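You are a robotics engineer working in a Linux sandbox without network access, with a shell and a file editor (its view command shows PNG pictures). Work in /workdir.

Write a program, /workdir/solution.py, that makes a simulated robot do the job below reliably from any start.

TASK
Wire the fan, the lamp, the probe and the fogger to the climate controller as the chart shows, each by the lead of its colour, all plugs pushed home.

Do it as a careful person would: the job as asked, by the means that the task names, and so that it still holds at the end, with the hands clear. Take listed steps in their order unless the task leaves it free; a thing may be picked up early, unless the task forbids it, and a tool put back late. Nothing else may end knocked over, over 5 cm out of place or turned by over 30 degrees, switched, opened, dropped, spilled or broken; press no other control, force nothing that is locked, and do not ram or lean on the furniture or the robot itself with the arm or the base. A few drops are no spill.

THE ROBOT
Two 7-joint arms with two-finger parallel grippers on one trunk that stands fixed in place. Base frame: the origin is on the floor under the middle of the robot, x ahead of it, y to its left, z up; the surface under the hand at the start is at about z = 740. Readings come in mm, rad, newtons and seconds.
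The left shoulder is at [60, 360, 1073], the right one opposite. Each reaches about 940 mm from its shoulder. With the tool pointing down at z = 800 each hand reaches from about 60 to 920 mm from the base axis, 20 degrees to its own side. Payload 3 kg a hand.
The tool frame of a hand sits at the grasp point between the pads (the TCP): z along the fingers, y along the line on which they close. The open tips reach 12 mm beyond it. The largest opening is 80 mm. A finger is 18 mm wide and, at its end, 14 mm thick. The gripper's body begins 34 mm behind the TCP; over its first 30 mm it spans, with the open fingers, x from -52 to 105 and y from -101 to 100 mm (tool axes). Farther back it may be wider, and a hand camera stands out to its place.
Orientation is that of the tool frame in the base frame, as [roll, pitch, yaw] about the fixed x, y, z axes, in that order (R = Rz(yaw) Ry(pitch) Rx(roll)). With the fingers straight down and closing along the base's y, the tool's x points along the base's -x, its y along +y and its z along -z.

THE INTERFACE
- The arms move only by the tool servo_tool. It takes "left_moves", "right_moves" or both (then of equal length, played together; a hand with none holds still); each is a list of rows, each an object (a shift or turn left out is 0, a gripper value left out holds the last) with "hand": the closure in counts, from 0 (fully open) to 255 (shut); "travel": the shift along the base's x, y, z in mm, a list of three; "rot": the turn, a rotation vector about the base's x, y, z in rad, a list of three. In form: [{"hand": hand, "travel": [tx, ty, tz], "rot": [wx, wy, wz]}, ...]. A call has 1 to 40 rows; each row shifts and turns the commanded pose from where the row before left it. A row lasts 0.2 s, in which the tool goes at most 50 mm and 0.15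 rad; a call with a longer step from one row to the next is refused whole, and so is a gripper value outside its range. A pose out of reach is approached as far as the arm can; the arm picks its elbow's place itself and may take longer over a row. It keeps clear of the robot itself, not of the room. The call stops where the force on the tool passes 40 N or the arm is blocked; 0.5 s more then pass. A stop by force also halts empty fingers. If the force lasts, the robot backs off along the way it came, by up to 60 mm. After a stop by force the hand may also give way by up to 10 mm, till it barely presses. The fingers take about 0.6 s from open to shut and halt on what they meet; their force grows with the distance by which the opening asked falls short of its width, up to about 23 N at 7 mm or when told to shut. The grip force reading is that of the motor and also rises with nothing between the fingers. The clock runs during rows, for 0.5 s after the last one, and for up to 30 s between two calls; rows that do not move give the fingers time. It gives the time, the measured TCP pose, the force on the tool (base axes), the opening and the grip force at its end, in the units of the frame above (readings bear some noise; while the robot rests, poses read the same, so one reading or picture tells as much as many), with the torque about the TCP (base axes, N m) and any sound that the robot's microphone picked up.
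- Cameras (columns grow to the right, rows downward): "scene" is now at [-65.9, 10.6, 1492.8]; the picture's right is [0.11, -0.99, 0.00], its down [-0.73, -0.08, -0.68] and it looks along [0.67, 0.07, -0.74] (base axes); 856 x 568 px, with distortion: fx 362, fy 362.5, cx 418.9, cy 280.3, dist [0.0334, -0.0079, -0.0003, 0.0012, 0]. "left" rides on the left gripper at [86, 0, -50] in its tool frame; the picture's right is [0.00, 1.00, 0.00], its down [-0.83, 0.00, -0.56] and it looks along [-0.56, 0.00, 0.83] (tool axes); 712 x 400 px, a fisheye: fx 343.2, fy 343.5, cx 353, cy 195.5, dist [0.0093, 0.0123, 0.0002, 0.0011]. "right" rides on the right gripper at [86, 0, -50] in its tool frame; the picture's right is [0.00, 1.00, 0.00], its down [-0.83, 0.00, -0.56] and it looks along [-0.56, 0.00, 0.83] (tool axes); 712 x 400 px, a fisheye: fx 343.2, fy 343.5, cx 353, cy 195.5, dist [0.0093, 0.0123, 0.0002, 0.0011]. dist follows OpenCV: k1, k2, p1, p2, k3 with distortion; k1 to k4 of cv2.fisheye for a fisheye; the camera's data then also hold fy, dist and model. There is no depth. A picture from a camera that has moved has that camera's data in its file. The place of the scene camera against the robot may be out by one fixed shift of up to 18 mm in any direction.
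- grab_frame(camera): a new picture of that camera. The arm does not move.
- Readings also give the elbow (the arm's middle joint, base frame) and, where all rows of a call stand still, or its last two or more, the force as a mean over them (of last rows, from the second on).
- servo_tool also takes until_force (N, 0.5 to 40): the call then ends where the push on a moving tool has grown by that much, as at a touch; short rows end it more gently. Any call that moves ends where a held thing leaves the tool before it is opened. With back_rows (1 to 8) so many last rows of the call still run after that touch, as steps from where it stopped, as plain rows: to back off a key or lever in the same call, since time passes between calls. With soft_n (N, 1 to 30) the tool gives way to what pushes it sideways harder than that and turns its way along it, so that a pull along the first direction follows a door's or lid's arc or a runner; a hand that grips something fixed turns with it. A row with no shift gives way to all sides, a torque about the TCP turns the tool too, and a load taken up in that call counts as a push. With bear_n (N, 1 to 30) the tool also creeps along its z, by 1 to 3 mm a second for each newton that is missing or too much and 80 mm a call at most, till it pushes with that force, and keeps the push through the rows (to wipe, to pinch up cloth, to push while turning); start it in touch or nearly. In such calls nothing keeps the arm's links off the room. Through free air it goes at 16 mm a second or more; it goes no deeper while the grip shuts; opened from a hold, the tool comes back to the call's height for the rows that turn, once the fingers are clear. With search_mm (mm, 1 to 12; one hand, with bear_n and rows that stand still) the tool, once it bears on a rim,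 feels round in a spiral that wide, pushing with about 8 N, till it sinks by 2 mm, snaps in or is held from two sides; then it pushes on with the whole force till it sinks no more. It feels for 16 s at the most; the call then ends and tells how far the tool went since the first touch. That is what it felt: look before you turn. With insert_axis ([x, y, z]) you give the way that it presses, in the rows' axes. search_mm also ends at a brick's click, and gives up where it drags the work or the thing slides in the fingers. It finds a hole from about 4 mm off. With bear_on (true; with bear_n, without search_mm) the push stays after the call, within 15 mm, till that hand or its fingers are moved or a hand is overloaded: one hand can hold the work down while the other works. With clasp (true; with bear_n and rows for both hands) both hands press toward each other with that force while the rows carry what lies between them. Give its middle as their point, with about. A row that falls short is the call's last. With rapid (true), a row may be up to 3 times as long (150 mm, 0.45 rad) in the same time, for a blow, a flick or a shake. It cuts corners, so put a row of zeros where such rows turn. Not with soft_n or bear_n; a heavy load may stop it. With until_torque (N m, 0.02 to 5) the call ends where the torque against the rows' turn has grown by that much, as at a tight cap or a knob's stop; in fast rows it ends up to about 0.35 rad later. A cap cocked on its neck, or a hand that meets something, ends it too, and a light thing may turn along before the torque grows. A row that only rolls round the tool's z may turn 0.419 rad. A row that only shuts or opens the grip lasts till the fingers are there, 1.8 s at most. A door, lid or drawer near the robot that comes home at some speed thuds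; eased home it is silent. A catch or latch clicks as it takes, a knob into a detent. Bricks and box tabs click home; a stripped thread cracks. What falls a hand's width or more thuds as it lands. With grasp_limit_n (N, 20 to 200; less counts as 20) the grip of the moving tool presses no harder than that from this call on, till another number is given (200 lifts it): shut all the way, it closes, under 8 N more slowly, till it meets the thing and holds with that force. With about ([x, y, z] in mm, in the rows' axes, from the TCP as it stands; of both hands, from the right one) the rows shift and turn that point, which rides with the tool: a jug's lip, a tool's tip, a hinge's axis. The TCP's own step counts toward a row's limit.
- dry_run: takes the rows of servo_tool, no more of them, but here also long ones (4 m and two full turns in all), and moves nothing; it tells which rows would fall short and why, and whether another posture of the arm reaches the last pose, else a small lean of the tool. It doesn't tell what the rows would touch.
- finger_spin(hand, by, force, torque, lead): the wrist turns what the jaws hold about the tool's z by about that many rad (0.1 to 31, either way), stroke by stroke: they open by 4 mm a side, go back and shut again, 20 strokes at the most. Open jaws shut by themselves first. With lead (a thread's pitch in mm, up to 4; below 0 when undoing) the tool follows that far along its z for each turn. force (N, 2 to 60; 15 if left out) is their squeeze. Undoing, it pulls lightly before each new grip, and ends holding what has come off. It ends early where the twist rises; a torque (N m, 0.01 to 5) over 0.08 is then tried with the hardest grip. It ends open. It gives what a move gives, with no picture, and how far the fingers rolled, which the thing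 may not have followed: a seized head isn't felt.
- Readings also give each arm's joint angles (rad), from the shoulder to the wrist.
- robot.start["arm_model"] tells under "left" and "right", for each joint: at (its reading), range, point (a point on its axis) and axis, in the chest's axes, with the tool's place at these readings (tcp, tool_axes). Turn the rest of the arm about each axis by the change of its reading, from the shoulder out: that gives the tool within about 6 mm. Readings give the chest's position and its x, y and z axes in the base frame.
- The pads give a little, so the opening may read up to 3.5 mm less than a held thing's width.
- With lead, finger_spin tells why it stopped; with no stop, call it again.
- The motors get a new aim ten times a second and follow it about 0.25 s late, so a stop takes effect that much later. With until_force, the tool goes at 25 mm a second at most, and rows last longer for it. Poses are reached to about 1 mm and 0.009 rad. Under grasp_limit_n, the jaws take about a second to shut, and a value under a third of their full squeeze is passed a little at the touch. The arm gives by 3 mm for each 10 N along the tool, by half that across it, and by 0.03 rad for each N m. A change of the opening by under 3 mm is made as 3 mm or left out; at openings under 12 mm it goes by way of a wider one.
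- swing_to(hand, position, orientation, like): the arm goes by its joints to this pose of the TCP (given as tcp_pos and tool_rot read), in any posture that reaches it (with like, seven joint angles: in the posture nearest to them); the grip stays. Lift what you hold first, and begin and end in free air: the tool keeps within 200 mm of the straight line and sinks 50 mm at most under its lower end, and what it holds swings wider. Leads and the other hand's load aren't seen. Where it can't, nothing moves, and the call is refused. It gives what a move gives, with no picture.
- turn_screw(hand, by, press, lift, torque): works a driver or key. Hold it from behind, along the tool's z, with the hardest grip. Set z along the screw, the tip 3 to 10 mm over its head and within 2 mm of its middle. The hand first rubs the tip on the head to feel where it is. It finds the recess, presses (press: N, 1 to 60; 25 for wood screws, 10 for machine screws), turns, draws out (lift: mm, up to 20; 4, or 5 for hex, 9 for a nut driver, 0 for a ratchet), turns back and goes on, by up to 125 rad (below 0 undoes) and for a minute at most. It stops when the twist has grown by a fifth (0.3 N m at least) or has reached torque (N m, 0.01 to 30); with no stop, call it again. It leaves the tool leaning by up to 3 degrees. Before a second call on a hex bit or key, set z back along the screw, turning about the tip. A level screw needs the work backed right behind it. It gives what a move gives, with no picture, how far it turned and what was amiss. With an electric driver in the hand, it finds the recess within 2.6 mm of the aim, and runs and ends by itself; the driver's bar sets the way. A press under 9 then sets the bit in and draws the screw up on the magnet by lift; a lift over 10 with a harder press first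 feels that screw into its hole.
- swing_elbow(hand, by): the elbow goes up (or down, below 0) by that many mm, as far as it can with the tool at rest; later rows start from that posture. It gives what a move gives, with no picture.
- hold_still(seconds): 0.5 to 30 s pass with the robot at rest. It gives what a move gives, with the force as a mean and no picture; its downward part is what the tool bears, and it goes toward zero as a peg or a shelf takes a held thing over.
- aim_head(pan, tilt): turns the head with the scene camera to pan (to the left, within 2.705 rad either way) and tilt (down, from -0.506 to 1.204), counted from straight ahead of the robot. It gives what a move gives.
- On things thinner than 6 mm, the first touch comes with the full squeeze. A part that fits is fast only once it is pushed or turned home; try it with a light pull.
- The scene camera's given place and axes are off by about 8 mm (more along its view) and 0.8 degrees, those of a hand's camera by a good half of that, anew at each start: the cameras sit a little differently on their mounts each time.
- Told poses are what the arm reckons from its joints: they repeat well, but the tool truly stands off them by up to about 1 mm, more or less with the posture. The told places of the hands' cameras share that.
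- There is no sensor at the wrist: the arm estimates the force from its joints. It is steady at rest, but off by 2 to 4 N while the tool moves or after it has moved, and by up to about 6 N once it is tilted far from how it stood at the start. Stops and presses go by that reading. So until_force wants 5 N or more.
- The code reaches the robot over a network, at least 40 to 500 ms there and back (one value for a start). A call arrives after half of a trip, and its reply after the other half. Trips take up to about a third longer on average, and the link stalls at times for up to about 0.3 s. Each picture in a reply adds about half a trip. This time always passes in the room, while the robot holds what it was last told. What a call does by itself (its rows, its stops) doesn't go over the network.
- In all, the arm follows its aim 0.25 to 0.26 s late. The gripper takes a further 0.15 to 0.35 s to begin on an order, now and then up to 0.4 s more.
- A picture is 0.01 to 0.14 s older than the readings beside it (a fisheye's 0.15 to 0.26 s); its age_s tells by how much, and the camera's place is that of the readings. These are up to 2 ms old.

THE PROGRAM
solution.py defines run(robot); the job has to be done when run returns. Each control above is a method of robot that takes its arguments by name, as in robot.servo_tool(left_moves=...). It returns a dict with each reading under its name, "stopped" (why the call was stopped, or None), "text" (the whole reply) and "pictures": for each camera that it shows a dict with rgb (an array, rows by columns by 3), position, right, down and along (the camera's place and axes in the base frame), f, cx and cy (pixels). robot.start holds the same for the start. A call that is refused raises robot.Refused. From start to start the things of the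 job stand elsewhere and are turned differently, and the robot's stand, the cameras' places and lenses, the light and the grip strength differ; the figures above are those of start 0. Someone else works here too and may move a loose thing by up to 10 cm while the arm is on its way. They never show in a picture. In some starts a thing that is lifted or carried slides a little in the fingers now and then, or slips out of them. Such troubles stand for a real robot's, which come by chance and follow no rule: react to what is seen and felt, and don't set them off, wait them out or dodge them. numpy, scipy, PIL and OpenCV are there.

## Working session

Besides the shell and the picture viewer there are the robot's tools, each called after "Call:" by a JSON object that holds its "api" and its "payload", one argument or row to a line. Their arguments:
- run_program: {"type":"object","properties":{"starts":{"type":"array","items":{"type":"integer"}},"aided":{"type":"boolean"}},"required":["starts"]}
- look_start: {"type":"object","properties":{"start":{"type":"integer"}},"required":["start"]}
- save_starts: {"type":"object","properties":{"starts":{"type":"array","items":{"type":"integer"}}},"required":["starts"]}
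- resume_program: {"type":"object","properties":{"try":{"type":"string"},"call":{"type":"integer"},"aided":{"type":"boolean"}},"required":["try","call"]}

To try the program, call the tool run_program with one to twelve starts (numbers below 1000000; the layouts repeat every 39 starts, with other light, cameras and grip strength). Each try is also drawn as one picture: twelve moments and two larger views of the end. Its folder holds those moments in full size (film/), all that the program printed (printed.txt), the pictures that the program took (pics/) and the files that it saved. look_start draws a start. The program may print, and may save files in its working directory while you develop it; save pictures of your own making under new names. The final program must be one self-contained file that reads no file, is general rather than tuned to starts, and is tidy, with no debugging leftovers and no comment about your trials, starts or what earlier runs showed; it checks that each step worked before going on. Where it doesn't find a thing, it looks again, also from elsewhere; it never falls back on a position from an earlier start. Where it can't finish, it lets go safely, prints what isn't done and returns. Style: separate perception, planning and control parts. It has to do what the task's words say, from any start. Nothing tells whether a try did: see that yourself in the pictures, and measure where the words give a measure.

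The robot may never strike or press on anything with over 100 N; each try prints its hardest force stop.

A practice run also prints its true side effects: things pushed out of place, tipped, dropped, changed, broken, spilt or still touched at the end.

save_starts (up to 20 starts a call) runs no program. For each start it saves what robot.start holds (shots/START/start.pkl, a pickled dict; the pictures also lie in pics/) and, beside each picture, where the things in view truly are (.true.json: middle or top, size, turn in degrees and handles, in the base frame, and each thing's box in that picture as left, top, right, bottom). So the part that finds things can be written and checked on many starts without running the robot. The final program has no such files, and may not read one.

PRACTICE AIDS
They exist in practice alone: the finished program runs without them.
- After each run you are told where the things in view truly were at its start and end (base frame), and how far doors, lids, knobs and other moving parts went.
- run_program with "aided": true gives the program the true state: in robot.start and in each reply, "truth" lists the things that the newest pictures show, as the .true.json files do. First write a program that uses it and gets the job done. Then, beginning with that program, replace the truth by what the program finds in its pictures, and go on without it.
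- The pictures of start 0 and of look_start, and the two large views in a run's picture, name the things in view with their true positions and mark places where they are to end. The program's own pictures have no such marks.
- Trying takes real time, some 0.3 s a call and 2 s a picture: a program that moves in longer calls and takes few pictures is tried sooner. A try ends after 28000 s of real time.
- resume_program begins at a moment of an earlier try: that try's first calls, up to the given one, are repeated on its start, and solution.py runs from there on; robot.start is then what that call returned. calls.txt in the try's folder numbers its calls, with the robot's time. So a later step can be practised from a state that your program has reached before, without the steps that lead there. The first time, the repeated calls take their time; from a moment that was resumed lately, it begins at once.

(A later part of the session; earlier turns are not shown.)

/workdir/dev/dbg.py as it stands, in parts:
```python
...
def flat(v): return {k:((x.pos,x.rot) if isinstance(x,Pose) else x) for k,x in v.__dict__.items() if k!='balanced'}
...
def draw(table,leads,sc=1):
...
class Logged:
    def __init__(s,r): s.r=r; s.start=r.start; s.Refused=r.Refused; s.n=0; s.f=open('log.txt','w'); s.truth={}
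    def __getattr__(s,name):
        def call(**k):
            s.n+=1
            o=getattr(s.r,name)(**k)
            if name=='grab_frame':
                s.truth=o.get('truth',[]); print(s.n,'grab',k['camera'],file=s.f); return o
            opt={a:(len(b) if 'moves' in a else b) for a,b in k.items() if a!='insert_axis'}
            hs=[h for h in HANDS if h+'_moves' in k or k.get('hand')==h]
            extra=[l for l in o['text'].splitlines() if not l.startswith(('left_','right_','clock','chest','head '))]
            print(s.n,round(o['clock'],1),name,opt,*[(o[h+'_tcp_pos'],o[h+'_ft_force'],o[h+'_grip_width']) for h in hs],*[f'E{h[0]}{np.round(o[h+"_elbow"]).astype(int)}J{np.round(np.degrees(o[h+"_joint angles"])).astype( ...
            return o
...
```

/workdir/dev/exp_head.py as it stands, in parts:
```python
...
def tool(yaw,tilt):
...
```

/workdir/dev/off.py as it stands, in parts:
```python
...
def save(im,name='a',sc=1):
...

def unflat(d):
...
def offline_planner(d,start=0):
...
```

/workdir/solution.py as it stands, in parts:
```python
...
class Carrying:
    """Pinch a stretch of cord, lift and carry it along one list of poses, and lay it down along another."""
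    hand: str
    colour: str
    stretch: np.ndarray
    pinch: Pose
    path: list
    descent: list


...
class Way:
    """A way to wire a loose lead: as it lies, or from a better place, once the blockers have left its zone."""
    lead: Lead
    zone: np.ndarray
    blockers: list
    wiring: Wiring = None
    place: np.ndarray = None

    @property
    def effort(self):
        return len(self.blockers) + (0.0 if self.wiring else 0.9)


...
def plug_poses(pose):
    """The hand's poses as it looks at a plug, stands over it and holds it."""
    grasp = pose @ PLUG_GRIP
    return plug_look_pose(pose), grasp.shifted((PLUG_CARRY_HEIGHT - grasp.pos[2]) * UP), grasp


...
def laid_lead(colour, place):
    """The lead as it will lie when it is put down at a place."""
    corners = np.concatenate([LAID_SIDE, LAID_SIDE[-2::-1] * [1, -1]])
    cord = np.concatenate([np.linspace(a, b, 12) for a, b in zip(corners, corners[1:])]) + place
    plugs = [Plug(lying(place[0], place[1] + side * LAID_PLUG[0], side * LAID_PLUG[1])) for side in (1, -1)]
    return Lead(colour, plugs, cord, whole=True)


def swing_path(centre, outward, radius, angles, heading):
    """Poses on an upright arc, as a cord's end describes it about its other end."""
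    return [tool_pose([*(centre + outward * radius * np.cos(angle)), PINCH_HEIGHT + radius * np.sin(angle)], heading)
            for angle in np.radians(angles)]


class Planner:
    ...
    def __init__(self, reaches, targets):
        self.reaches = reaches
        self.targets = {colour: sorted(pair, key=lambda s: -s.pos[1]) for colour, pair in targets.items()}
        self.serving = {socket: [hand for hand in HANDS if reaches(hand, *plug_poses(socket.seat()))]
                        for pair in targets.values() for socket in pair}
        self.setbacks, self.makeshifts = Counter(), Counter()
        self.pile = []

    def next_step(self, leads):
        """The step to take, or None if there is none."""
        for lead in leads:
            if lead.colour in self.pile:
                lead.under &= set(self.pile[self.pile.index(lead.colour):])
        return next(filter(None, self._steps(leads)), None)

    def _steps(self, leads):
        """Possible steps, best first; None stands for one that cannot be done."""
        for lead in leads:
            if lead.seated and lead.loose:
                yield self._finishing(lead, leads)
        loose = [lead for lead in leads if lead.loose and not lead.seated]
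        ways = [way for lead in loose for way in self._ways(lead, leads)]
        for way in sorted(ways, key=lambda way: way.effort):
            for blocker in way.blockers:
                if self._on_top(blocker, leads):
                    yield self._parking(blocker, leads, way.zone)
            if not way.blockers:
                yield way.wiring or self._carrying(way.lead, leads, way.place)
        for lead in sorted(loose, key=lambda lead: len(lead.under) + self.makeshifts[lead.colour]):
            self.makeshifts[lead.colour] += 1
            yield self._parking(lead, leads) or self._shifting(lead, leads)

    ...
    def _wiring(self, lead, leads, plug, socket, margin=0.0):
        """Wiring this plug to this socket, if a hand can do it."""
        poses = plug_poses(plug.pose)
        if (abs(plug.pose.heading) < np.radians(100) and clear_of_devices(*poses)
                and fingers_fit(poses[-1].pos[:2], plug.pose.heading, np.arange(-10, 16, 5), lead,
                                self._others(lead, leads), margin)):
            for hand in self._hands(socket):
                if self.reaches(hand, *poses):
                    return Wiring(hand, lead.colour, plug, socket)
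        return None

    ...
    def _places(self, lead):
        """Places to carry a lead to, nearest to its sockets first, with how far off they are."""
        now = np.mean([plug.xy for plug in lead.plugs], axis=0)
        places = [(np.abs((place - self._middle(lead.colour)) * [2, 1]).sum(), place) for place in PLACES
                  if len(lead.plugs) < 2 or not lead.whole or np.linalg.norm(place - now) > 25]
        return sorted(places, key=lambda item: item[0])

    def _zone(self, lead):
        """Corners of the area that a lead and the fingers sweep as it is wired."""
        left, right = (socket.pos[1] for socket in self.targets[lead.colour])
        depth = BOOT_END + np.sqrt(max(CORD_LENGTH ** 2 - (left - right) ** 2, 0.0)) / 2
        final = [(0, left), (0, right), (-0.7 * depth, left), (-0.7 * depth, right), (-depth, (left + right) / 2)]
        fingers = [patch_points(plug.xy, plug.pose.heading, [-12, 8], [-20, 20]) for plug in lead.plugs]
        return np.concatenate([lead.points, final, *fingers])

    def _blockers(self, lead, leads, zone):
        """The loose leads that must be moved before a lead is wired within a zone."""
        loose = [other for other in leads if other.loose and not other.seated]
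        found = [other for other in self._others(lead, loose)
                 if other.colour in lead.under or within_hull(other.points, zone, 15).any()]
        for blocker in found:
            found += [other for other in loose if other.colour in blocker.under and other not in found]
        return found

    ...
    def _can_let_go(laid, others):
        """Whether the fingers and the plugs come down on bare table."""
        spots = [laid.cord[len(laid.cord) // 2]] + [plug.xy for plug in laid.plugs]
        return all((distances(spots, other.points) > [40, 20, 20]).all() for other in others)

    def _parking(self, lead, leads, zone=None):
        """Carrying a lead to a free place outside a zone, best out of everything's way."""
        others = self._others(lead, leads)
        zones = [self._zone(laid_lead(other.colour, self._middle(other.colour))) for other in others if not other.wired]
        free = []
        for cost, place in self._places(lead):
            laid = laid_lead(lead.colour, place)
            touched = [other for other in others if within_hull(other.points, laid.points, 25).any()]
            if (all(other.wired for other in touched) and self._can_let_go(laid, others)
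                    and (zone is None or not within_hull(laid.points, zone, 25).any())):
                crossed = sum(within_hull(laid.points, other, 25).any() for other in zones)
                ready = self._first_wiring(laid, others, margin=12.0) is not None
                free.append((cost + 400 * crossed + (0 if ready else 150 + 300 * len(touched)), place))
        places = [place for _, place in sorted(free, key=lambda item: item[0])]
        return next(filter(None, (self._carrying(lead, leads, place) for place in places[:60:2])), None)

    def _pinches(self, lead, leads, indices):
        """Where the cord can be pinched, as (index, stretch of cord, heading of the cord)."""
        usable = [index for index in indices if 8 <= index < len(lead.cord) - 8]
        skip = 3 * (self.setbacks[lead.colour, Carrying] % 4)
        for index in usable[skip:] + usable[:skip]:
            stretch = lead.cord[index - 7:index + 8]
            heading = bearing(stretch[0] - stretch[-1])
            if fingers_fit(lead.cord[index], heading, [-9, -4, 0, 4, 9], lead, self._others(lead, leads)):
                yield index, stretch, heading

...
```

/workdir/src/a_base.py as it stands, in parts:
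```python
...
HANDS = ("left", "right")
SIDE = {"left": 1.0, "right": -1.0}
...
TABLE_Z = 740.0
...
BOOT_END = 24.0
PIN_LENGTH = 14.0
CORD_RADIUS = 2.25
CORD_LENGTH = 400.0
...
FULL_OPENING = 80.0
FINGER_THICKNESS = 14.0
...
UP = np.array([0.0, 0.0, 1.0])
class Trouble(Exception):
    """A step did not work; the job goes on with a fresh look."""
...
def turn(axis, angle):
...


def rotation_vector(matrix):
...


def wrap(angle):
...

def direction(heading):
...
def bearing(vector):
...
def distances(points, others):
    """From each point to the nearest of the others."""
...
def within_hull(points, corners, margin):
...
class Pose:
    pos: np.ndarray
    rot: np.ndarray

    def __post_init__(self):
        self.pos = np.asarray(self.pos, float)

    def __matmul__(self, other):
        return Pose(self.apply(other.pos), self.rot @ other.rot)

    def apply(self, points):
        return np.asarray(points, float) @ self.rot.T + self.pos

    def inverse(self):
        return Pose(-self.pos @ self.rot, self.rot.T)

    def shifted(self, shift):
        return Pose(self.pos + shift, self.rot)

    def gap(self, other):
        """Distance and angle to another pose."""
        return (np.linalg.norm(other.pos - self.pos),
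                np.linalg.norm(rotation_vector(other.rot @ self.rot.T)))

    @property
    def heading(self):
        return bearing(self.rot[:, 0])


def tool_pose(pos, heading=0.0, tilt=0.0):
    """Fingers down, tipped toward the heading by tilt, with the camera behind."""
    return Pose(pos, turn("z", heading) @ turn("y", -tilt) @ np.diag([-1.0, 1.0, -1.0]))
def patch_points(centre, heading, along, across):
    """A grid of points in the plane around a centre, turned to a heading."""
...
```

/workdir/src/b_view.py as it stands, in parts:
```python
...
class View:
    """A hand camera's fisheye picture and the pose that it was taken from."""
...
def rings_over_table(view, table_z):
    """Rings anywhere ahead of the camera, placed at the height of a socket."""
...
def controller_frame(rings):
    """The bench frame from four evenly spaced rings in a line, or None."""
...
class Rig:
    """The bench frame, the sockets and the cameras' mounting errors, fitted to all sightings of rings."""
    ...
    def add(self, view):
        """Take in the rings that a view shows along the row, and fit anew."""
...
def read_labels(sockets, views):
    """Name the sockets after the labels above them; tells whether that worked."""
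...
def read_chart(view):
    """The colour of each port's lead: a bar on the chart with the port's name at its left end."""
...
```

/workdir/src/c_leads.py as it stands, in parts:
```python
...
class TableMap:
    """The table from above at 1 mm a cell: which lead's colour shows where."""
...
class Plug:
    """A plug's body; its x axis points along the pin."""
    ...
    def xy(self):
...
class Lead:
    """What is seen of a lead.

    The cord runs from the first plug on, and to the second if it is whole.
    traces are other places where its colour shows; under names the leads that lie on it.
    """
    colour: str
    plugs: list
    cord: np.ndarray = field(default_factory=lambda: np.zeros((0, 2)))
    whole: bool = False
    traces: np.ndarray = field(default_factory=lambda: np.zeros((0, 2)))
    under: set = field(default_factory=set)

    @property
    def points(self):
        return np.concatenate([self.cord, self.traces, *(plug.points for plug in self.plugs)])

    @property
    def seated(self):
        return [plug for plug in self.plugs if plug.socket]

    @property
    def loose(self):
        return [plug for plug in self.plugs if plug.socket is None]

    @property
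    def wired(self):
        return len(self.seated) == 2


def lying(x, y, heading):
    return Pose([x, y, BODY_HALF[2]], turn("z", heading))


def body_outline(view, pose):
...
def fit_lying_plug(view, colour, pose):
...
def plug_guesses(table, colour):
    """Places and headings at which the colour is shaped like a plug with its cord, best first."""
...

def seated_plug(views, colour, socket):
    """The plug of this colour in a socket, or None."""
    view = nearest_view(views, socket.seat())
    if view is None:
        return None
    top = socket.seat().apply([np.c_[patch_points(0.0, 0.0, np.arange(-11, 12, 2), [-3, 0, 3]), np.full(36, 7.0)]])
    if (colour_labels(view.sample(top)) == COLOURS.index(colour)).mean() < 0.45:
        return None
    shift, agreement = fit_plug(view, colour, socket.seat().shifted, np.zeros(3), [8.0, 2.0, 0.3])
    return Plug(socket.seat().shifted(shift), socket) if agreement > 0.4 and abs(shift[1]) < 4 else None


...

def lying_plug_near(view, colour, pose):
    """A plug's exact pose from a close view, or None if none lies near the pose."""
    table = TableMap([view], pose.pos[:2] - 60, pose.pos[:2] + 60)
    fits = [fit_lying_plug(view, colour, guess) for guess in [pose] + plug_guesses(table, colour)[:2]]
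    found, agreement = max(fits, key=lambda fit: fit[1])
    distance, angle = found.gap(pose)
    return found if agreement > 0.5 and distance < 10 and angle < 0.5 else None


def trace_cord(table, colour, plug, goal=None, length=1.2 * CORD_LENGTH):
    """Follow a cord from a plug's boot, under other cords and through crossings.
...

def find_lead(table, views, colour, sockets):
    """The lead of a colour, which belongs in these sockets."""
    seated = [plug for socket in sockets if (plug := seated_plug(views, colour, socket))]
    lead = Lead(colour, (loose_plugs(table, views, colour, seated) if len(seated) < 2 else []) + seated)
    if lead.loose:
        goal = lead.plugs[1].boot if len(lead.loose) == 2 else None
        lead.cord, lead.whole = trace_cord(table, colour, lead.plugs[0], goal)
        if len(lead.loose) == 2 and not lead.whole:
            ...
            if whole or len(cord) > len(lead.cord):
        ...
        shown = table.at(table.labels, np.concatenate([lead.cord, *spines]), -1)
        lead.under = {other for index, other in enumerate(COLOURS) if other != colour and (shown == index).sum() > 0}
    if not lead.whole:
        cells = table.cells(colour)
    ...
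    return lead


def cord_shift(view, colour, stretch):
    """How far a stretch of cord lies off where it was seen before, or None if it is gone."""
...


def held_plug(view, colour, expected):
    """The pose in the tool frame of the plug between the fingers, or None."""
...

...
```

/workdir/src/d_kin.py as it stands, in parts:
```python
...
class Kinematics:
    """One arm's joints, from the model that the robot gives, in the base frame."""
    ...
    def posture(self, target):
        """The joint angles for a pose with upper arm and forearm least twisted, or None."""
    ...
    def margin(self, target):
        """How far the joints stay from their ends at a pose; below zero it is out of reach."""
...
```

Call:
{"api": "resume_program", "payload": {
  "try": "015_start22",
  "call": 71
}}

```text
start 22: the program ran to its end; ended at 170 s after 16 calls; force stops 0; side effects: cc yellow lead b is still touched; picture: runs/019_start22/film.png
truly, at the start (base frame, mm): blue lead middle [641.0, -102.0, 745.0]; blue plug middle [779.0, -81.0, 747.0], turned -116.0 degrees; blue plug middle [726.0, -189.0, 747.0], turned -116.0 degrees; yellow lead middle [487.0, 44.0, 744.0]; yellow plug middle [617.0, 67.0, 747.0], turned -107.0 degrees; yellow plug middle [583.0, -48.0, 747.0], turned -107.0 degrees; green lead middle [460.0, 215.0, 743.0]; green plug middle [590.0, 249.0, 747.0], turned -102.0 degrees; green plug middle [565.0, 132.0, 747.0], turned -102.0 degrees; red lead middle [506.0, -12.0, 743.0]; red plug middle [633.0, 24.0, 747.0], turned -101.0 degrees; red plug middle [610.0, -94.0, 747.0], turned -101.0 degrees
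truly, at the end (base frame, mm): blue lead middle [641.0, -103.0, 745.0]; blue plug middle [779.0, -81.0, 747.0], turned -116.0 degrees; blue plug middle [726.0, -189.0, 747.0], turned -116.0 degrees; yellow lead middle [565.0, 118.0, 748.0]; yellow plug middle [645.0, 234.0, 747.0], turned -70.0 degrees; yellow plug middle [705.0, 62.0, 772.0], turned -90.0 degrees; green lead middle [521.0, -246.0, 743.0]; green plug middle [632.0, -198.0, 747.0], turned -100.0 degrees; green plug middle [647.0, -284.0, 747.0], turned -77.0 degrees; red lead middle [506.0, -12.0, 743.0]; red plug middle [633.0, 24.0, 747.0], turned -101.0 degrees; red plug middle [610.0, -94.0, 747.0], turned -101.0 degrees
start [713.4, 61.9, 779.9] [-25.6, 6.4, 2.8] 13.3 None ['heard: snap']
0 [713.5, 61.8, 780.0] [-20.7, 5.9, 2.2] 13.3 None []
1 [713.4, 61.9, 779.9] [-14.3, 3.4, 1.1] 13.3 None []
2 [713.4, 61.9, 779.9] [-11.2, 2.7, 0.4] 13.3 None []
3 [713.4, 61.9, 779.9] [-5.7, 1.5, -0.5] 13.3 None []
4 [713.4, 61.9, 779.8] [-3.8, 0.7, -1.8] 13.3 None []
5 [713.3, 61.9, 779.8] [-1.3, 0.1, -3.0] 13.3 None []
6 [713.3, 62.0, 779.8] [4.2, -1.1, -3.9] 13.3 None []
7 [713.2, 62.0, 779.7] [7.1, -1.7, -4.4] 13.3 None []
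8 [711.5, 62.0, 779.6] [8.2, -3.0, -4.5] 13.3 None []
9 [709.9, 61.8, 779.7] [8.7, -2.7, -4.8] 13.3 None []
10 [705.0, 61.8, 779.8] [-0.6, 1.7, -2.7] 13.3 None ['heard: pop']
11 [704.2, 61.9, 779.9] [0.9, 1.4, -4.3] 13.3 None []
12 [702.1, 62.3, 780.6] [-0.4, -0.3, -1.0] 13.3 None []
13 [700.8, 62.2, 780.3] [0.9, 1.8, -0.5] 13.3 None []
14 [699.8, 62.1, 780.3] [1.0, 1.6, -2.3] 13.3 None []
15 [698.0, 62.2, 779.9] [1.0, 0.7, -0.7] 13.3 None []
```

```bash
cd /workdir && cp -r src src_v1 && cat > src/e_plan.py <<'EOF'


# --------------------------------------------------------------------------
# Planning: grasps and the order of the work
# --------------------------------------------------------------------------

# A plug is wired with the hand tipped forward, so that the hand stays clear of the devices.
PLUG_TILT = np.radians(28)
PLUG_GRIP = tool_pose([-7.5, 0, 9.0], 0, PLUG_TILT)
# To be moved, it is taken so high that the fingertips pass over cords.
HIGH_GRIPS = [tool_pose([-2, 0, 11.0]), tool_pose([2, 0, 11.0], np.pi), tool_pose([-2, 0, 13.5], 0, PLUG_TILT)]
GRASP_OPENING = 24.0
PINCH_HEIGHT = 12.8
PLUG_CARRY_HEIGHT = 75.0
LEAD_CARRY_HEIGHT = 250.0
DEVICE_HEIGHT = 205.0
HAND_CORNERS = np.array([(x, side * y, z) for side in (-1, 1) for x, y, z in (
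    (-9, 26, 12), (9, 26, 12), (-52, 25, -46), (105, 30, -40), (-25, 101, -34), (25, 101, -34),
    (-32, 101, -95), (32, 101, -95), (-55, 55, -160), (55, 55, -160))])

# A lead that is lowered by its middle comes to lie like this, about the point between its plugs.
LAID_SIDE = np.array([(-24, 48), (-70, 59), (-120, 67), (-160, 52), (-181, 0)])
LAID_PLUG = (43.0, np.radians(-11))
LAID_DEPTH = -LAID_SIDE[-1, 0]

# Plugs lie best this far before their sockets, and no farther than this.
HANDY_X = -95.0
FARTHEST_X = -155.0
PLACES = [np.array([x, y]) for x in (HANDY_X, -130.0, -170.0, -210.0) for y in np.arange(-460.0, 461, 20)]
TRIES = 2


@dataclass
class Step:
    purpose: str
    hand: str
    colour: str


@dataclass
class Wiring(Step):
    """Take a plug, off the table or out of its socket, and push it home."""
    plug: Plug
    socket: Socket


@dataclass
class Moving(Step):
    """Take a plug with a grip and put it down in another pose."""
    plug: Plug
    grip: Pose
    target: Pose


@dataclass
class Carrying(Step):
    """Pinch a stretch of cord, lift and carry it along one list of poses, and lay it down along another."""
    stretch: np.ndarray
    pinch: Pose
    path: list
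    descent: list


@dataclass
class Way:
    """A way to wire a loose lead: as it lies, or from a better place, once the blockers have left its zone."""
    lead: Lead
    zone: np.ndarray
    blockers: list
    wiring: Wiring = None
    place: np.ndarray = None

    @property
    def effort(self):
        return len(self.blockers) + (0.0 if self.wiring else 0.9)


def plug_poses(pose, grip=PLUG_GRIP):
    """The hand's poses as it looks at a plug, stands over it and holds it."""
    grasp = pose @ grip
    heading = bearing(-grasp.rot[:, 0])
    look = tool_pose(pose.pos + [*(-40 * direction(heading)), 70], heading)
    return look, grasp.shifted((PLUG_CARRY_HEIGHT - grasp.pos[2]) * UP), grasp


def clear_of_devices(*poses):
    corners = np.concatenate([pose.apply(HAND_CORNERS) for pose in poses])
    return ((corners[:, 0] < -4) | (corners[:, 2] > DEVICE_HEIGHT)).all()


def fingers_fit(centre, heading, lead, others, margin=0.0):
    """Whether the open fingers find room on both sides of a part of a lead, with no other lead between them."""
    along, outer = np.linspace(-10, 14, 6), GRASP_OPENING / 2 + FINGER_THICKNESS
    across = np.linspace(-outer, outer, 13)
    whole = patch_points(centre, heading, along, across)
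    fingers = patch_points(centre, heading, along, across[np.abs(across) >= GRASP_OPENING / 2])
    return (distances(fingers, lead.points).min() > CORD_RADIUS + 2
            and all(distances(whole, other.points).min() > CORD_RADIUS + 3 + margin for other in others))


def laid_lead(colour, place):
    """The lead as it will lie when it is put down at a place."""
    corners = np.concatenate([LAID_SIDE, LAID_SIDE[-2::-1] * [1, -1]])
    cord = np.concatenate([np.linspace(a, b, 12) for a, b in zip(corners, corners[1:])]) + place
    plugs = [Plug(lying(place[0], place[1] + side * LAID_PLUG[0], side * LAID_PLUG[1])) for side in (1, -1)]
    return Lead(colour, plugs, cord, whole=True)


def swing_path(centre, outward, radius, angles, heading):
    """Poses on an upright arc, as a cord's end describes it about its other end."""
    return [tool_pose([*(centre + outward * radius * np.cos(angle)), PINCH_HEIGHT + radius * np.sin(angle)], heading)
            for angle in np.radians(angles)]


def others_than(lead, leads):
    return [other for other in leads if other.colour != lead.colour]


def on_top(lead, leads):
    return not any(other.colour in lead.under and not other.seated for other in leads)


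def first(steps):
    return next(filter(None, steps), None)


class Planner:
    """Chooses the next step from how the leads lie, and keeps account of what is done."""

    def __init__(self, reaches, targets):
        self.reaches = reaches
        self.targets = {colour: sorted(pair, key=lambda s: -s.pos[1]) for colour, pair in targets.items()}
        self.serving = {socket: [hand for hand in sorted(HANDS, key=lambda hand: -SIDE[hand] * socket.pos[1])
                                 if reaches(hand, *plug_poses(socket.seat()))]
                        for pair in targets.values() for socket in pair}
        self.home, self.pile = set(), []
        self.tries, self.setbacks = Counter(), Counter()

    def next_step(self, leads):
        """The step to take, or None if there is none."""
        self.home &= {plug.socket for lead in leads for plug in lead.seated if plug.looks_home}
        for lead in leads:
            if lead.colour in self.pile:
                lead.under &= set(self.pile[self.pile.index(lead.colour):])
        step = first(self._steps(leads))
        if step is None and self.tries:
            self.tries.clear()
            step = first(self._steps(leads))
        if step:
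            self.tries[step.colour, step.purpose] += 1
        return step

    def note_setback(self, step):
        self.setbacks[step.colour] += 1

    def note_success(self, step):
        self.pile = [colour for colour in self.pile if colour != step.colour] + [step.colour]
        self.tries[step.colour, "wire"] = 0
        if isinstance(step, Wiring):
            self.home.add(step.socket)
            self.tries.clear()

    def undone(self):
        return [(colour, socket) for colour, pair in self.targets.items() for socket in pair if socket not in self.home]

    # What comes first

    def _steps(self, leads):
        """Possible steps, best first; None stands for one that cannot be done."""
        for lead in leads:
            yield from (self._reseating(lead, plug) for plug in lead.seated if plug.socket not in self.home)
        for lead in leads:
            if len(lead.seated) == 1:
                socket = next(s for s in self.targets[lead.colour] if s is not lead.seated[0].socket)
                for plug in lead.loose:
                    yield self._wiring(lead, leads, plug, socket) if self._may(lead, "wire") else None
                    yield self._moving(lead, leads, plug, socket)
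                yield self._dragging(lead, leads)
        loose = [lead for lead in leads if lead.loose and not lead.seated]
        for way in sorted((way for lead in loose for way in self._ways(lead, leads)), key=lambda way: way.effort):
            for blocker in way.blockers:
                yield self._parking(blocker, leads, way.zone) if on_top(blocker, leads) else None
            if not way.blockers:
                yield way.wiring or self._carrying("bring", way.lead, leads, way.place)
        for lead in sorted(loose, key=lambda lead: len(lead.under)):
            yield from self._makeshifts(lead, leads)

    def _makeshifts(self, lead, leads):
        """Steps for a loose lead that cannot be brought to lie just right."""
        if self._may(lead, "wire") and on_top(lead, leads):
            yield first(self._wiring(lead, leads, *pair) for pair in self._openers(lead))
        yield self._parking(lead, leads)
        for plug, socket in sorted(self._pairs(lead), key=lambda pair: -abs(pair[0].xy[1] - pair[1].pos[1])):
            yield self._moving(lead, leads, plug, socket)
        yield self._dragging(lead, leads)

    def _may(self, lead, purpose):
        """Whether a kind of step is worth another try before anything new is wired."""
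        return self.tries[lead.colour, purpose] < TRIES

    def _ways(self, lead, leads):
        wired = [other for other in leads if other.seated]
        wiring, zone = self._may(lead, "wire") and self._first_wiring(lead, wired), self._zone(lead)
        if wiring:
            yield Way(lead, zone, self._blockers(lead, leads, zone), wiring=wiring)
        if self._may(lead, "bring"):
            ready = ((place, laid) for _, place in self._places(lead) for laid in [laid_lead(lead.colour, place)]
                     if self._can_let_go(laid, wired) and self._first_wiring(laid, wired, margin=12.0))
            for place, laid in itertools.islice(ready, 0, 7, 3):
                yield Way(lead, self._zone(laid), self._blockers(lead, leads, self._zone(laid)), place=place)

    def _zone(self, lead):
        """Corners of the area that a lead and the fingers sweep as it is wired."""
        left, right = (socket.pos[1] for socket in self.targets[lead.colour])
        depth = BOOT_END + np.sqrt(max(CORD_LENGTH ** 2 - (left - right) ** 2, 0.0)) / 2
        final = [(0, left), (0, right), (-0.7 * depth, left), (-0.7 * depth, right), (-depth, (left + right) / 2)]
        fingers = [patch_points(plug.xy, plug.pose.heading, [-12, 8], [-20, 20]) for plug in lead.plugs]
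        return np.concatenate([lead.points, final, *fingers])

    @staticmethod
    def _blockers(lead, leads, zone):
        """The loose leads that must be moved before a lead is wired within a zone."""
        loose = [other for other in others_than(lead, leads) if other.loose and not other.seated]
        found = [other for other in loose if other.colour in lead.under or within_hull(other.points, zone, 15).any()]
        for blocker in found:
            found += [other for other in loose if other.colour in blocker.under and other not in found]
        return found

    # Steps that take a plug

    def _pairs(self, lead):
        """A loose lead's plugs, each with its socket, from left to right."""
        return list(zip(sorted(lead.plugs, key=lambda plug: -plug.xy[1]), self.targets[lead.colour]))

    def _openers(self, lead, margin=0.0):
        """The pairs that can be wired first without crossing or dragging the other plug, nearest first."""
        pairs, found = self._pairs(lead), []
        for side, (plug, socket), (other, _) in zip((1, -1), pairs, pairs[::-1]):
            reach = socket.pos[:2] - other.xy
            if side * reach[1] > 35 + margin / 2 and np.linalg.norm(reach) < 0.86 * CORD_LENGTH - margin:
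                found.append((plug, socket))
        return sorted(found, key=lambda pair: abs(pair[0].xy[1] - pair[1].pos[1]))

    def _wiring(self, lead, leads, plug, socket, margin=0.0):
        """Wiring this plug to this socket, if a hand can do it."""
        poses = plug_poses(plug.pose)
        if (abs(plug.pose.heading) < np.radians(75) and clear_of_devices(*poses)
                and fingers_fit(poses[-1].pos[:2], plug.pose.heading, lead, others_than(lead, leads), margin)):
            for hand in self.serving[socket]:
                if self.reaches(hand, *poses):
                    return Wiring("wire", hand, lead.colour, plug, socket)
        return None

    def _first_wiring(self, lead, leads, margin=0.0):
        """The first of a loose lead's two wirings, if it lies well for both."""
        if not lead.whole or abs(lead.plugs[0].xy[1] - lead.plugs[1].xy[1]) < 40 or any(
                abs(plug.pose.heading) > np.radians(45) or plug.xy[0] < FARTHEST_X for plug in lead.plugs):
            return None
        for opener, _ in self._openers(lead, margin)[:1]:
            steps = {plug: self._wiring(lead, leads, plug, socket, margin) for plug, socket in self._pairs(lead)}
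            if all(steps.values()):
                return steps[opener]
        return None

    def _reseating(self, lead, plug):
        """Pushing a plug in anew that is in its socket, but not known to be home."""
        hands = self.serving[plug.socket]
        return Wiring("reseat", hands[0], lead.colour, plug, plug.socket) if hands and self._may(lead, "reseat") else None

    def _moving(self, lead, leads, plug, socket):
        """Putting a plug down where it can be taken to be wired, or at least turned toward that."""
        if not self._may(lead, "move"):
            return None
        partner = Lead(lead.colour, [other for other in lead.plugs if other is not plug])
        others = others_than(lead, leads) + [partner]
        bodies = [Lead(other.colour, other.plugs) for other in others]
        grips = [grip for grip in HIGH_GRIPS if clear_of_devices(*plug_poses(plug.pose, grip))
                 and fingers_fit((plug.pose @ grip).pos[:2], plug.pose.heading, partner, bodies)]
        places = patch_points(np.array([HANDY_X, socket.pos[1]]), 0.0, np.arange(-120, 21, 20), np.arange(-120, 121, 10))
        places = [place for place in places if all(
            np.linalg.norm(place - other.xy) < 0.8 * CORD_LENGTH and abs(place[1] - other.xy[1]) > 60
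            for other in partner.seated)]
        places.sort(key=lambda place: np.linalg.norm(place - [HANDY_X, socket.pos[1]]))
        for heading in (0.0, plug.pose.heading - np.clip(plug.pose.heading, -np.pi / 2, np.pi / 2)):
            free = (lying(*place, heading) for place in places if fingers_fit(place, heading, partner, others, 15.0))
            moves = (pose for pose in free if (np.array(pose.gap(plug.pose)) > [15.0, 0.4]).any())
            for target in itertools.islice(moves, 0, 12, 3):
                halfway = lying(*(plug.xy + target.pos[:2]) / 2, (plug.pose.heading + heading) / 2)
                for grip, hand in itertools.product(grips, self.serving[socket] + list(HANDS)):
                    poses = [*plug_poses(plug.pose, grip), plug_poses(halfway, grip)[1], *plug_poses(target, grip)[1:]]
                    if clear_of_devices(*poses) and self.reaches(hand, *poses):
                        return Moving("move", hand, lead.colour, plug, grip, target)
        return None

    # Steps that take a cord

    def _middle(self, colour):
        return np.array([HANDY_X, np.mean([socket.pos[1] for socket in self.targets[colour]])])

    def _places(self, lead):
        """Places to carry a lead to, nearest to its sockets first, with how far off they are."""
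        places = [(np.abs((place - self._middle(lead.colour)) * [2, 1]).sum(), place) for place in PLACES]
        return sorted(places, key=lambda item: item[0])

    @staticmethod
    def _can_let_go(laid, others):
        """Whether the fingers and the plugs come down on bare table."""
        spots = [laid.cord[len(laid.cord) // 2]] + [plug.xy for plug in laid.plugs]
        return all((distances(spots, other.points) > [40, 20, 20]).all() for other in others)

    def _parking(self, lead, leads, zone=None):
        """Carrying a lead to a free place outside a zone, best out of everything's way."""
        if not self._may(lead, "park"):
            return None
        others, now = others_than(lead, leads), np.mean([plug.xy for plug in lead.plugs], axis=0)
        zones = [self._zone(laid_lead(other.colour, self._middle(other.colour))) for other in others if not other.wired]
        free = []
        for cost, place in self._places(lead):
            laid = laid_lead(lead.colour, place)
            touched = [other for other in others if within_hull(other.points, laid.points, 25).any()]
            if (all(other.wired for other in touched) and self._can_let_go(laid, others)
                    and (zone is None or not within_hull(laid.points, zone, 25).any())):
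                crossed = sum(within_hull(laid.points, other, 25).any() for other in zones)
                ready = self._first_wiring(laid, others, margin=12.0) is not None
                cost += 400 * crossed + (0 if ready else 150 + 600 * len(touched))
                free.append((cost + 1000 * (np.linalg.norm(place - now) < 25), place))
        places = [place for _, place in sorted(free, key=lambda item: item[0])]
        return first(self._carrying("park", lead, leads, place) for place in places[:60:2])

    def _pinches(self, lead, leads, indices):
        """Where the cord can be pinched, as (index, stretch of cord, heading of the cord)."""
        usable = [index for index in indices if 8 <= index < len(lead.cord) - 8]
        skip = 3 * (self.setbacks[lead.colour] % 4)
        for index in usable[skip:] + usable[:skip]:
            stretch = lead.cord[index - 7:index + 8]
            heading = bearing(stretch[0] - stretch[-1])
            if fingers_fit(lead.cord[index] - 2 * direction(heading), heading, lead, others_than(lead, leads)):
                yield index, stretch, heading

    def _carrying(self, purpose, lead, leads, place):
        """Lifting a loose lead by its middle and laying it down at a place, if a hand can do it."""
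        middle = len(lead.cord) // 2 if lead.whole else int(CORD_LENGTH / 4)
        indices = sorted(range(middle - 36, middle + 37, 2), key=lambda index: abs(index - middle))
        ends = np.mean([plug.xy for plug in lead.plugs], axis=0)
        for index, stretch, heading in itertools.islice(self._pinches(lead, leads, indices), 3):
            point, extra = lead.cord[index], 2 * abs(index - middle)
            radius, height = np.linalg.norm(point - ends) + 1e-6, LEAD_CARRY_HEIGHT + extra
            for hand in sorted(HANDS, key=lambda hand: -SIDE[hand] * (point[1] + place[1])):
                across = -SIDE[hand] * np.pi / 2
                start = across + wrap(2 * (heading - across)) / 2
                lift = swing_path(ends, (point - ends) / radius, radius, [15, 30, 45, 60, 75], start)
                for pose in lift:
                    pose.pos[0] = min(pose.pos[0], max(point[0], -110.0))
                lift.append(tool_pose([*lift[-1].pos[:2], height], start))
                lower = [tool_pose([*(place + [20, 0]), height], across),
                         tool_pose([*(place + [10, 0]), height - 35], across),
                         *swing_path(place, direction(np.pi), LAID_DEPTH + extra, [75, 60, 45, 30, 15, 0.5], across)]
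                pinch = tool_pose([*point, PINCH_HEIGHT], start)
                if clear_of_devices(pinch, *lift) and self.reaches(
                        hand, lower[-1], pinch, lower[0], lower[4], lift[1], lift[-1], pinch.shifted(70 * UP)):
                    return Carrying(purpose, hand, lead.colour, stretch, pinch, lift + lower[:1], lower[1:])
        return None

    def _dragging(self, lead, leads):
        """Drawing a loose end away from the devices by the cord behind it."""
        if not self._may(lead, "drag") or not len(lead.cord):
            return None
        others, least = others_than(lead, leads), max(lead.cord[0, 0] + BOOT_END - HANDY_X, 40.0)
        for index, stretch, heading in itertools.islice(self._pinches(lead, leads, range(12, 120, 2)), 0, None, 3):
            for back, aside in itertools.product((least, least + 30), (0, 30, -30)):
                spot = lead.cord[index] + [-back, aside]
                if (any(distances([spot], other.points)[0] < 35 for other in others) or any(
                        np.linalg.norm(spot - plug.boot) > 0.9 * CORD_LENGTH - 2 * index for plug in lead.seated)):
                    continue
                for hand, start in itertools.product(HANDS, (heading, heading + np.pi)):
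                    pinch, end = (tool_pose([*xy, PINCH_HEIGHT], start) for xy in (lead.cord[index], spot))
                    path = [pose.shifted(20 * UP) for pose in (pinch, end)]
                    if clear_of_devices(pinch) and self.reaches(hand, end, pinch, pinch.shifted(70 * UP)):
                        return Carrying("drag", hand, lead.colour, stretch, pinch, path, [end.shifted(UP)])
        return None
EOF
cat > src/f_arm.py <<'EOF'


# --------------------------------------------------------------------------
# Control: arms and cameras
# --------------------------------------------------------------------------

# How far a hand may go to the other side while the other is parked, and to its own.
FARTHEST_ACROSS = 280.0
FARTHEST_OUT = 520.0
WRIST = np.array([0.0, 0.0, -220.0])


class Arms:
    """The robot's two arms and hand cameras, in the bench frame."""

    def __init__(self, robot, rig):
        self.robot, self.rig, self.reading = robot, rig, robot.start
        self.sounds = []
        chest = Pose(robot.start["chest position"], np.array(robot.start["chest axes"]).T)
        self.kinematics = {hand: Kinematics(robot.start["arm_model"][hand], chest) for hand in HANDS}

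    def _told(self, hand):
        return Pose(self.reading[f"{hand}_tcp_pos"], turn("xyz", self.reading[f"{hand}_tool_rot"]))

    def _call(self, control, **arguments):
        try:
            return getattr(self.robot, control)(**arguments)
        except self.robot.Refused as refusal:
            raise Trouble(f"{control} was refused: {refusal}") from refusal

    def pose(self, hand):
        return self.rig.bench.inverse() @ self._told(hand)

    def opening(self, hand):
        return self.reading[f"{hand}_grip_width"]

    def reaches(self, hand, *poses):
        poses = [self.rig.bench @ pose for pose in poses]
        sideways = SIDE[hand] * np.array([pose.apply([0 * WRIST, WRIST])[:, 1] for pose in poses])
        return (-FARTHEST_ACROSS < sideways.min() and sideways.max() < FARTHEST_OUT
                and all(self.kinematics[hand].reaches(pose) for pose in poses))

    def heard(self, sound):
        return any(sound in line for line in self.sounds)

    def look(self, hand):
        picture = self._call("grab_frame", camera=hand)["pictures"][hand]
        return self.rig.place(View(hand, picture, self._told(hand), self.opening(hand)))

    def _rows(self, hand, path, speed):
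        rows, here = [], self.pose(hand)
        for there in path:
            travel = self.rig.bench.rot @ (there.pos - here.pos)
            rot = self.rig.bench.rot @ rotation_vector(there.rot @ here.rot.T)
            count = int(max(np.linalg.norm(travel) / (0.2 * speed), np.linalg.norm(rot) / 0.12)) + 1
            rows += [{"travel": list(travel / count), "rot": list(rot / count)} for _ in range(count)]
            here = there
        return rows

    def _play(self, rows, **options):
        """Play rows for one or both hands; tells whether they ran to their end."""
        length = max(len(part) for part in rows.values())
        rows = {hand: part + [{}] * (length - len(part)) for hand, part in rows.items()}
        for start in range(0, length, 40):
            calls = {f"{hand}_moves": part[start:start + 40] for hand, part in rows.items()}
            self.reading = self._call("servo_tool", **calls, **options)
            self.sounds += [line for line in self.reading["text"].splitlines() if line.startswith("heard")]
            if self.reading["stopped"]:
                return False
        return True

    def move_both(self, paths, speed=200.0, opening=None):
        """Move hands through lists of poses, and make sure that they arrive."""
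        rows = {hand: self._rows(hand, path, speed) + [{}] for hand, path in paths.items()}
        if opening is not None:
            for part in rows.values():
                part[0] = {**part[0], "hand": closure(opening)}
        if not self._play(rows):
            raise Trouble(self.reading["stopped"])
        for hand, path in paths.items():
            distance, angle = self.pose(hand).gap(path[-1])
            if distance > 6.0 or angle > 0.06:
                raise Trouble(f"the {hand} hand fell short by {distance:.0f} mm and {angle:.2f} rad")

    def move(self, hand, *path, **options):
        self.move_both({hand: path}, **options)

    def feel(self, hand, *path, force=8.0, speed=20.0):
        """Move slowly until the force on the tool grows; tells whether it did."""
        return not self._play({hand: self._rows(hand, path, speed)}, until_force=force)

    def nudge(self, hand, shift):
        """Shift the arm's aim, which after a push lies ahead of the tool."""
        self._play({hand: [{"travel": list(self.rig.bench.rot @ shift)}]})

    def wait(self, seconds):
        self.reading = self._call("hold_still", seconds=seconds)

    def grip(self, hand, opening):
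        """Open or shut the fingers, once more if a push on the hand halts them."""
        rows = {hand: [{"hand": closure(opening)}]}
        if not self._play(rows):
            self._play(rows)

    def press(self, hand, force, search=None):
        """Push toward the devices with a force, feeling round for a hole if search is given."""
        options = {} if search is None else {"search_mm": search}
        self._play({hand: [{}] * 4}, bear_n=force, insert_axis=list(self.rig.bench.rot[:, 0]), **options)

    def twisted(self, hand):
        """Whether the arm has wound itself up, so that its elbow might swing far out."""
        return (np.abs(self.reading[f"{hand}_joint angles"])[[2, 4]] > [0.6, 1.5]).any()

    def swing(self, hand, pose):
        """Go to a pose in free air by the joints, into the plain posture."""
        target = self.rig.bench @ pose
        joints = self.kinematics[hand].posture(target)
        options = {} if joints is None else {"like": list(joints)}
        self.reading = self._call("swing_to", hand=hand, position=list(target.pos), **options,
                                  orientation=list(Rotation.from_matrix(target.rot).as_euler("xyz")))


def closure(opening):
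    return int(round(255 * (1 - opening / FULL_OPENING)))
EOF
cat > src/g_job.py <<'EOF'


# --------------------------------------------------------------------------
# Control: looking round
# --------------------------------------------------------------------------

# Stations of the left hand as (x, y, z, heading, tilt in degrees); the right hand's mirror them.
# The first ones and the parking place are in the base frame.
FIRST_STATIONS = [(500, 200, 910, 0, 15), (450, 150, 950, -15, 15), (560, 250, 950, 15, 10), (420, 230, 900, 0, 10)]
PARKED = (450, 500, 1040, 0, -15)
RING_STATIONS = [(-150, 170, 130, 0, 15), (-110, 240, 100, 0, 28), (-90, 150, 150, -35, 0), (-120, 190, 130, 35, 15)]
SPARE_RING_STATIONS = [(-120, 280, 120, 0, 15), (-130, 150, 110, -20, 20), (-170, 220, 170, 10, 10)]
CHART_STATIONS = [(-140, 160, 300, -20, 45), (-110, 130, 270, -20, 45), (-160, 180, 330, -15, 40)]
TABLE_STATION = (-150, 200, 300, 0, -15)
SPARE_TABLE_STATIONS = [(-170, 260, 280, -20, -20), (-130, 170, 260, 15, -20)]
TABLE_AREA = ((-480, -600), (90, 590))
TRAVEL_HEIGHT = 250.0


def station(hand, x, y, z, heading, tilt):
    return tool_pose([x, SIDE[hand] * y, z], SIDE[hand] * np.radians(heading), np.radians(tilt))


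class Scout:
    """Takes the hands through free air, and to where their cameras see the things."""

    def __init__(self, arms):
        self.arms, self.rig = arms, arms.rig

    def go_over(self, hand, pose, opening):
        """Go to a pose near the table from above."""
        above = [p.shifted(max(TRAVEL_HEIGHT - p.pos[2], 0.0) * UP) for p in (self.arms.pose(hand), pose)]
        self.arms.move(hand, *above, pose, opening=opening)

    def withdraw(self, hand):
        """Bring a hand up to its station over the table, with the arm in its plain posture."""
        pose, goal = self.arms.pose(hand), station(hand, *TABLE_STATION)
        clear = tool_pose([min(pose.pos[0], -90), pose.pos[1], TRAVEL_HEIGHT], bearing(-pose.rot[:, 0]))
        try:
            self.arms.move(hand, *([pose.shifted(50 * UP), clear] if pose.pos[2] < TRAVEL_HEIGHT else []), goal)
        except Trouble:
            if self.arms.pose(hand).pos[2] < TRAVEL_HEIGHT - 100:
                raise
        if self.arms.twisted(hand) or self.arms.pose(hand).gap(goal)[0] > 10:
            self.arms.swing(hand, goal)

    def park(self):
        paths = {hand: [self.rig.bench.inverse() @ station(hand, *PARKED)] for hand in HANDS}
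        if any(self.arms.pose(hand).gap(path[0])[0] > 10 for hand, path in paths.items()):
            self.arms.move_both(paths)

    def _look_from(self, values):
        """Both cameras' views from a station, or from as near to it as the hands come."""
        try:
            self.arms.move_both({hand: [station(hand, *values)] for hand in HANDS}, opening=FULL_OPENING)
        except Trouble as trouble:
            print(f"on the way to look: {trouble}")
        return [self.arms.look(hand) for hand in HANDS]

    def _look_down(self):
        """Views from the station over the table."""
        views = self._look_from(TABLE_STATION)
        for hand in HANDS:
            if self.arms.twisted(hand):
                self.arms.swing(hand, station(hand, *TABLE_STATION))
        return views

    def _find_bench(self):
        for values in FIRST_STATIONS:
            views = self._look_from(values)
            for view in views:
                frame = controller_frame(rings_over_table(view, TABLE_Z))
                if frame:
                    self.rig.bench = frame
                    return views
        raise Trouble("the controller was not found")

    def _find_sockets(self):
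        views = self._find_bench()
        for view in views:
            self.rig.add(view)
        for count, values in enumerate(RING_STATIONS + SPARE_RING_STATIONS, 1):
            views += self._look_from(values)
            for view in views[-2:]:
                self.rig.add(view)
            sockets = self.rig.sockets()
            if count >= len(RING_STATIONS) and read_labels(sockets, views):
                return sockets
        raise Trouble("the sockets and their labels could not be made out")

    def find_targets(self):
        """The two sockets that the chart gives to each colour."""
        sockets = self._find_sockets()
        self._look_down()
        for values in CHART_STATIONS:
            chart = first(read_chart(view) for view in self._look_from(values))
            if chart:
                return {colour: [s for s in sockets if s.port == port] for port, colour in chart.items()}
        raise Trouble("the chart could not be read")

    def _look_closely(self, hand, socket):
        self.go_over(hand, plug_poses(socket.seat())[0], FULL_OPENING)
        view = self.arms.look(hand)
        self.withdraw(hand)
        self.park()
        return view

    def find_leads(self, planner):
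        """Look over the table, and further while a lead is not made out. Ends with the hands parked."""
        views = self._look_down()
        self.park()
        views += [self.arms.look(hand) for hand in HANDS]
        leads = leads_in(views, planner.targets, TABLE_AREA)
        doubtful = planner.home - {plug.socket for lead in leads for plug in lead.seated if plug.looks_home}
        if doubtful:
            views += [self._look_closely(planner.serving[socket][0], socket) for socket in doubtful]
            leads = leads_in(views, planner.targets, TABLE_AREA)
        for values in SPARE_TABLE_STATIONS:
            if not all(lead.made_out for lead in leads):
                views += self._look_from(values)
                leads = leads_in(views, planner.targets, TABLE_AREA)
        self.park()
        return leads


# --------------------------------------------------------------------------
# Control: handling plugs and cords
# --------------------------------------------------------------------------

PLUG_WIDTH = (12.0, 15.2)
CORD_WIDTH = (0.8, 7.0)
PUSH = 28.0


class Handler:
    """Carries out the planner's steps; each raises Trouble as soon as a part of it has not worked."""

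    def __init__(self, arms, scout):
        self.arms, self.scout = arms, scout

    def do(self, step):
        {Wiring: self._wire, Moving: self._move, Carrying: self._carry}[type(step)](step)

    def let_go(self, hand):
        """Put down what the hand may hold, clear of the devices, and open it."""
        if CORD_WIDTH[0] < self.arms.opening(hand) < GRASP_OPENING - 3:
            pose = self.arms.pose(hand)
            if pose.pos[0] > HANDY_X + 15 and pose.pos[2] > PINCH_HEIGHT + 10:
                self.arms.feel(hand, pose.shifted([HANDY_X - pose.pos[0], 0, 0]), force=15)
            pose = self.arms.pose(hand)
            if pose.pos[2] > PINCH_HEIGHT + 6:
                self.arms.feel(hand, pose.shifted((PINCH_HEIGHT + 5 - pose.pos[2]) * UP))
        if self.arms.opening(hand) < GRASP_OPENING - 3:
            self.arms.grip(hand, GRASP_OPENING)

    def _come_down(self, hand, pose):
        """Lower the hand to a pose just over the table; tells whether it got there."""
        self.arms.move(hand, pose.shifted(18 * UP), speed=100)
        self.arms.feel(hand, pose, speed=12)
        return self.arms.pose(hand).pos[2] < pose.pos[2] + 2.5

    def _take(self, hand, pose, width):
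        if not self._come_down(hand, pose):
            raise Trouble("something is under the fingers")
        self.arms.grip(hand, 0)
        self._check_hold(hand, width)

    def _check_hold(self, hand, width):
        if not width[0] < self.arms.opening(hand) < width[1]:
            raise Trouble(f"it is not held well, with the fingers {self.arms.opening(hand):.1f} mm apart")

    def _carry(self, step):
        hand = step.hand
        self.scout.go_over(hand, step.pinch.shifted(70 * UP), GRASP_OPENING)
        shift = cord_shift(self.arms.look(hand), step.colour, step.stretch)
        if shift is None:
            raise Trouble("the cord is no longer where it was")
        self._take(hand, step.pinch.shifted([*shift, 0]), CORD_WIDTH)
        self.arms.move(hand, *step.path, speed=100)
        self.arms.wait(2.0)
        self._check_hold(hand, CORD_WIDTH)
        self.arms.move(hand, *step.descent[:-1], step.descent[-1].shifted(18 * UP), speed=80)
        self.arms.feel(hand, step.descent[-1])
        self.arms.grip(hand, GRASP_OPENING)

    def _take_plug(self, step, grip):
        """Look at a plug closely and grasp it where it is."""
        hand, plug = step.hand, step.plug
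        self.scout.go_over(hand, plug_poses(plug.pose, grip)[0], GRASP_OPENING)
        view = self.arms.look(hand)
        plug = seated_plug([view], step.colour, plug.socket) if plug.socket else lying_plug_near(view, step.colour, plug)
        if plug is None:
            raise Trouble("the plug is no longer where it was")
        _, above, grasp = plug_poses(plug.pose, grip)
        self.arms.move(hand, above, speed=120)
        self._take(hand, grasp, PLUG_WIDTH)
        return above

    def _move(self, step):
        hand = step.hand
        _, above, down = plug_poses(step.target, step.grip)
        self.arms.move(hand, self._take_plug(step, step.grip), above, speed=100)
        self._check_hold(hand, PLUG_WIDTH)
        self._come_down(hand, down.shifted(0.5 * UP))
        self.arms.grip(hand, GRASP_OPENING)

    def _see_held(self, step):
        self._check_hold(step.hand, PLUG_WIDTH)
        held = held_plug(self.arms.look(step.hand), step.colour, PLUG_GRIP.inverse())
        if held is None:
            raise Trouble("the plug is not seen between the fingers as it should be")
        return held

    def _push_in(self, step, as_taken, search):
        """Push the held plug into its socket, or draw it back if it does not snap in."""
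        hand, held = step.hand, self._see_held(step)
        slide = as_taken.inverse() @ held
        if abs(slide.pos[0]) > 6.0 or abs(slide.pos[2]) > 3.0 or as_taken.gap(held)[1] > np.radians(7):
            raise Trouble("the plug has slid in the fingers")
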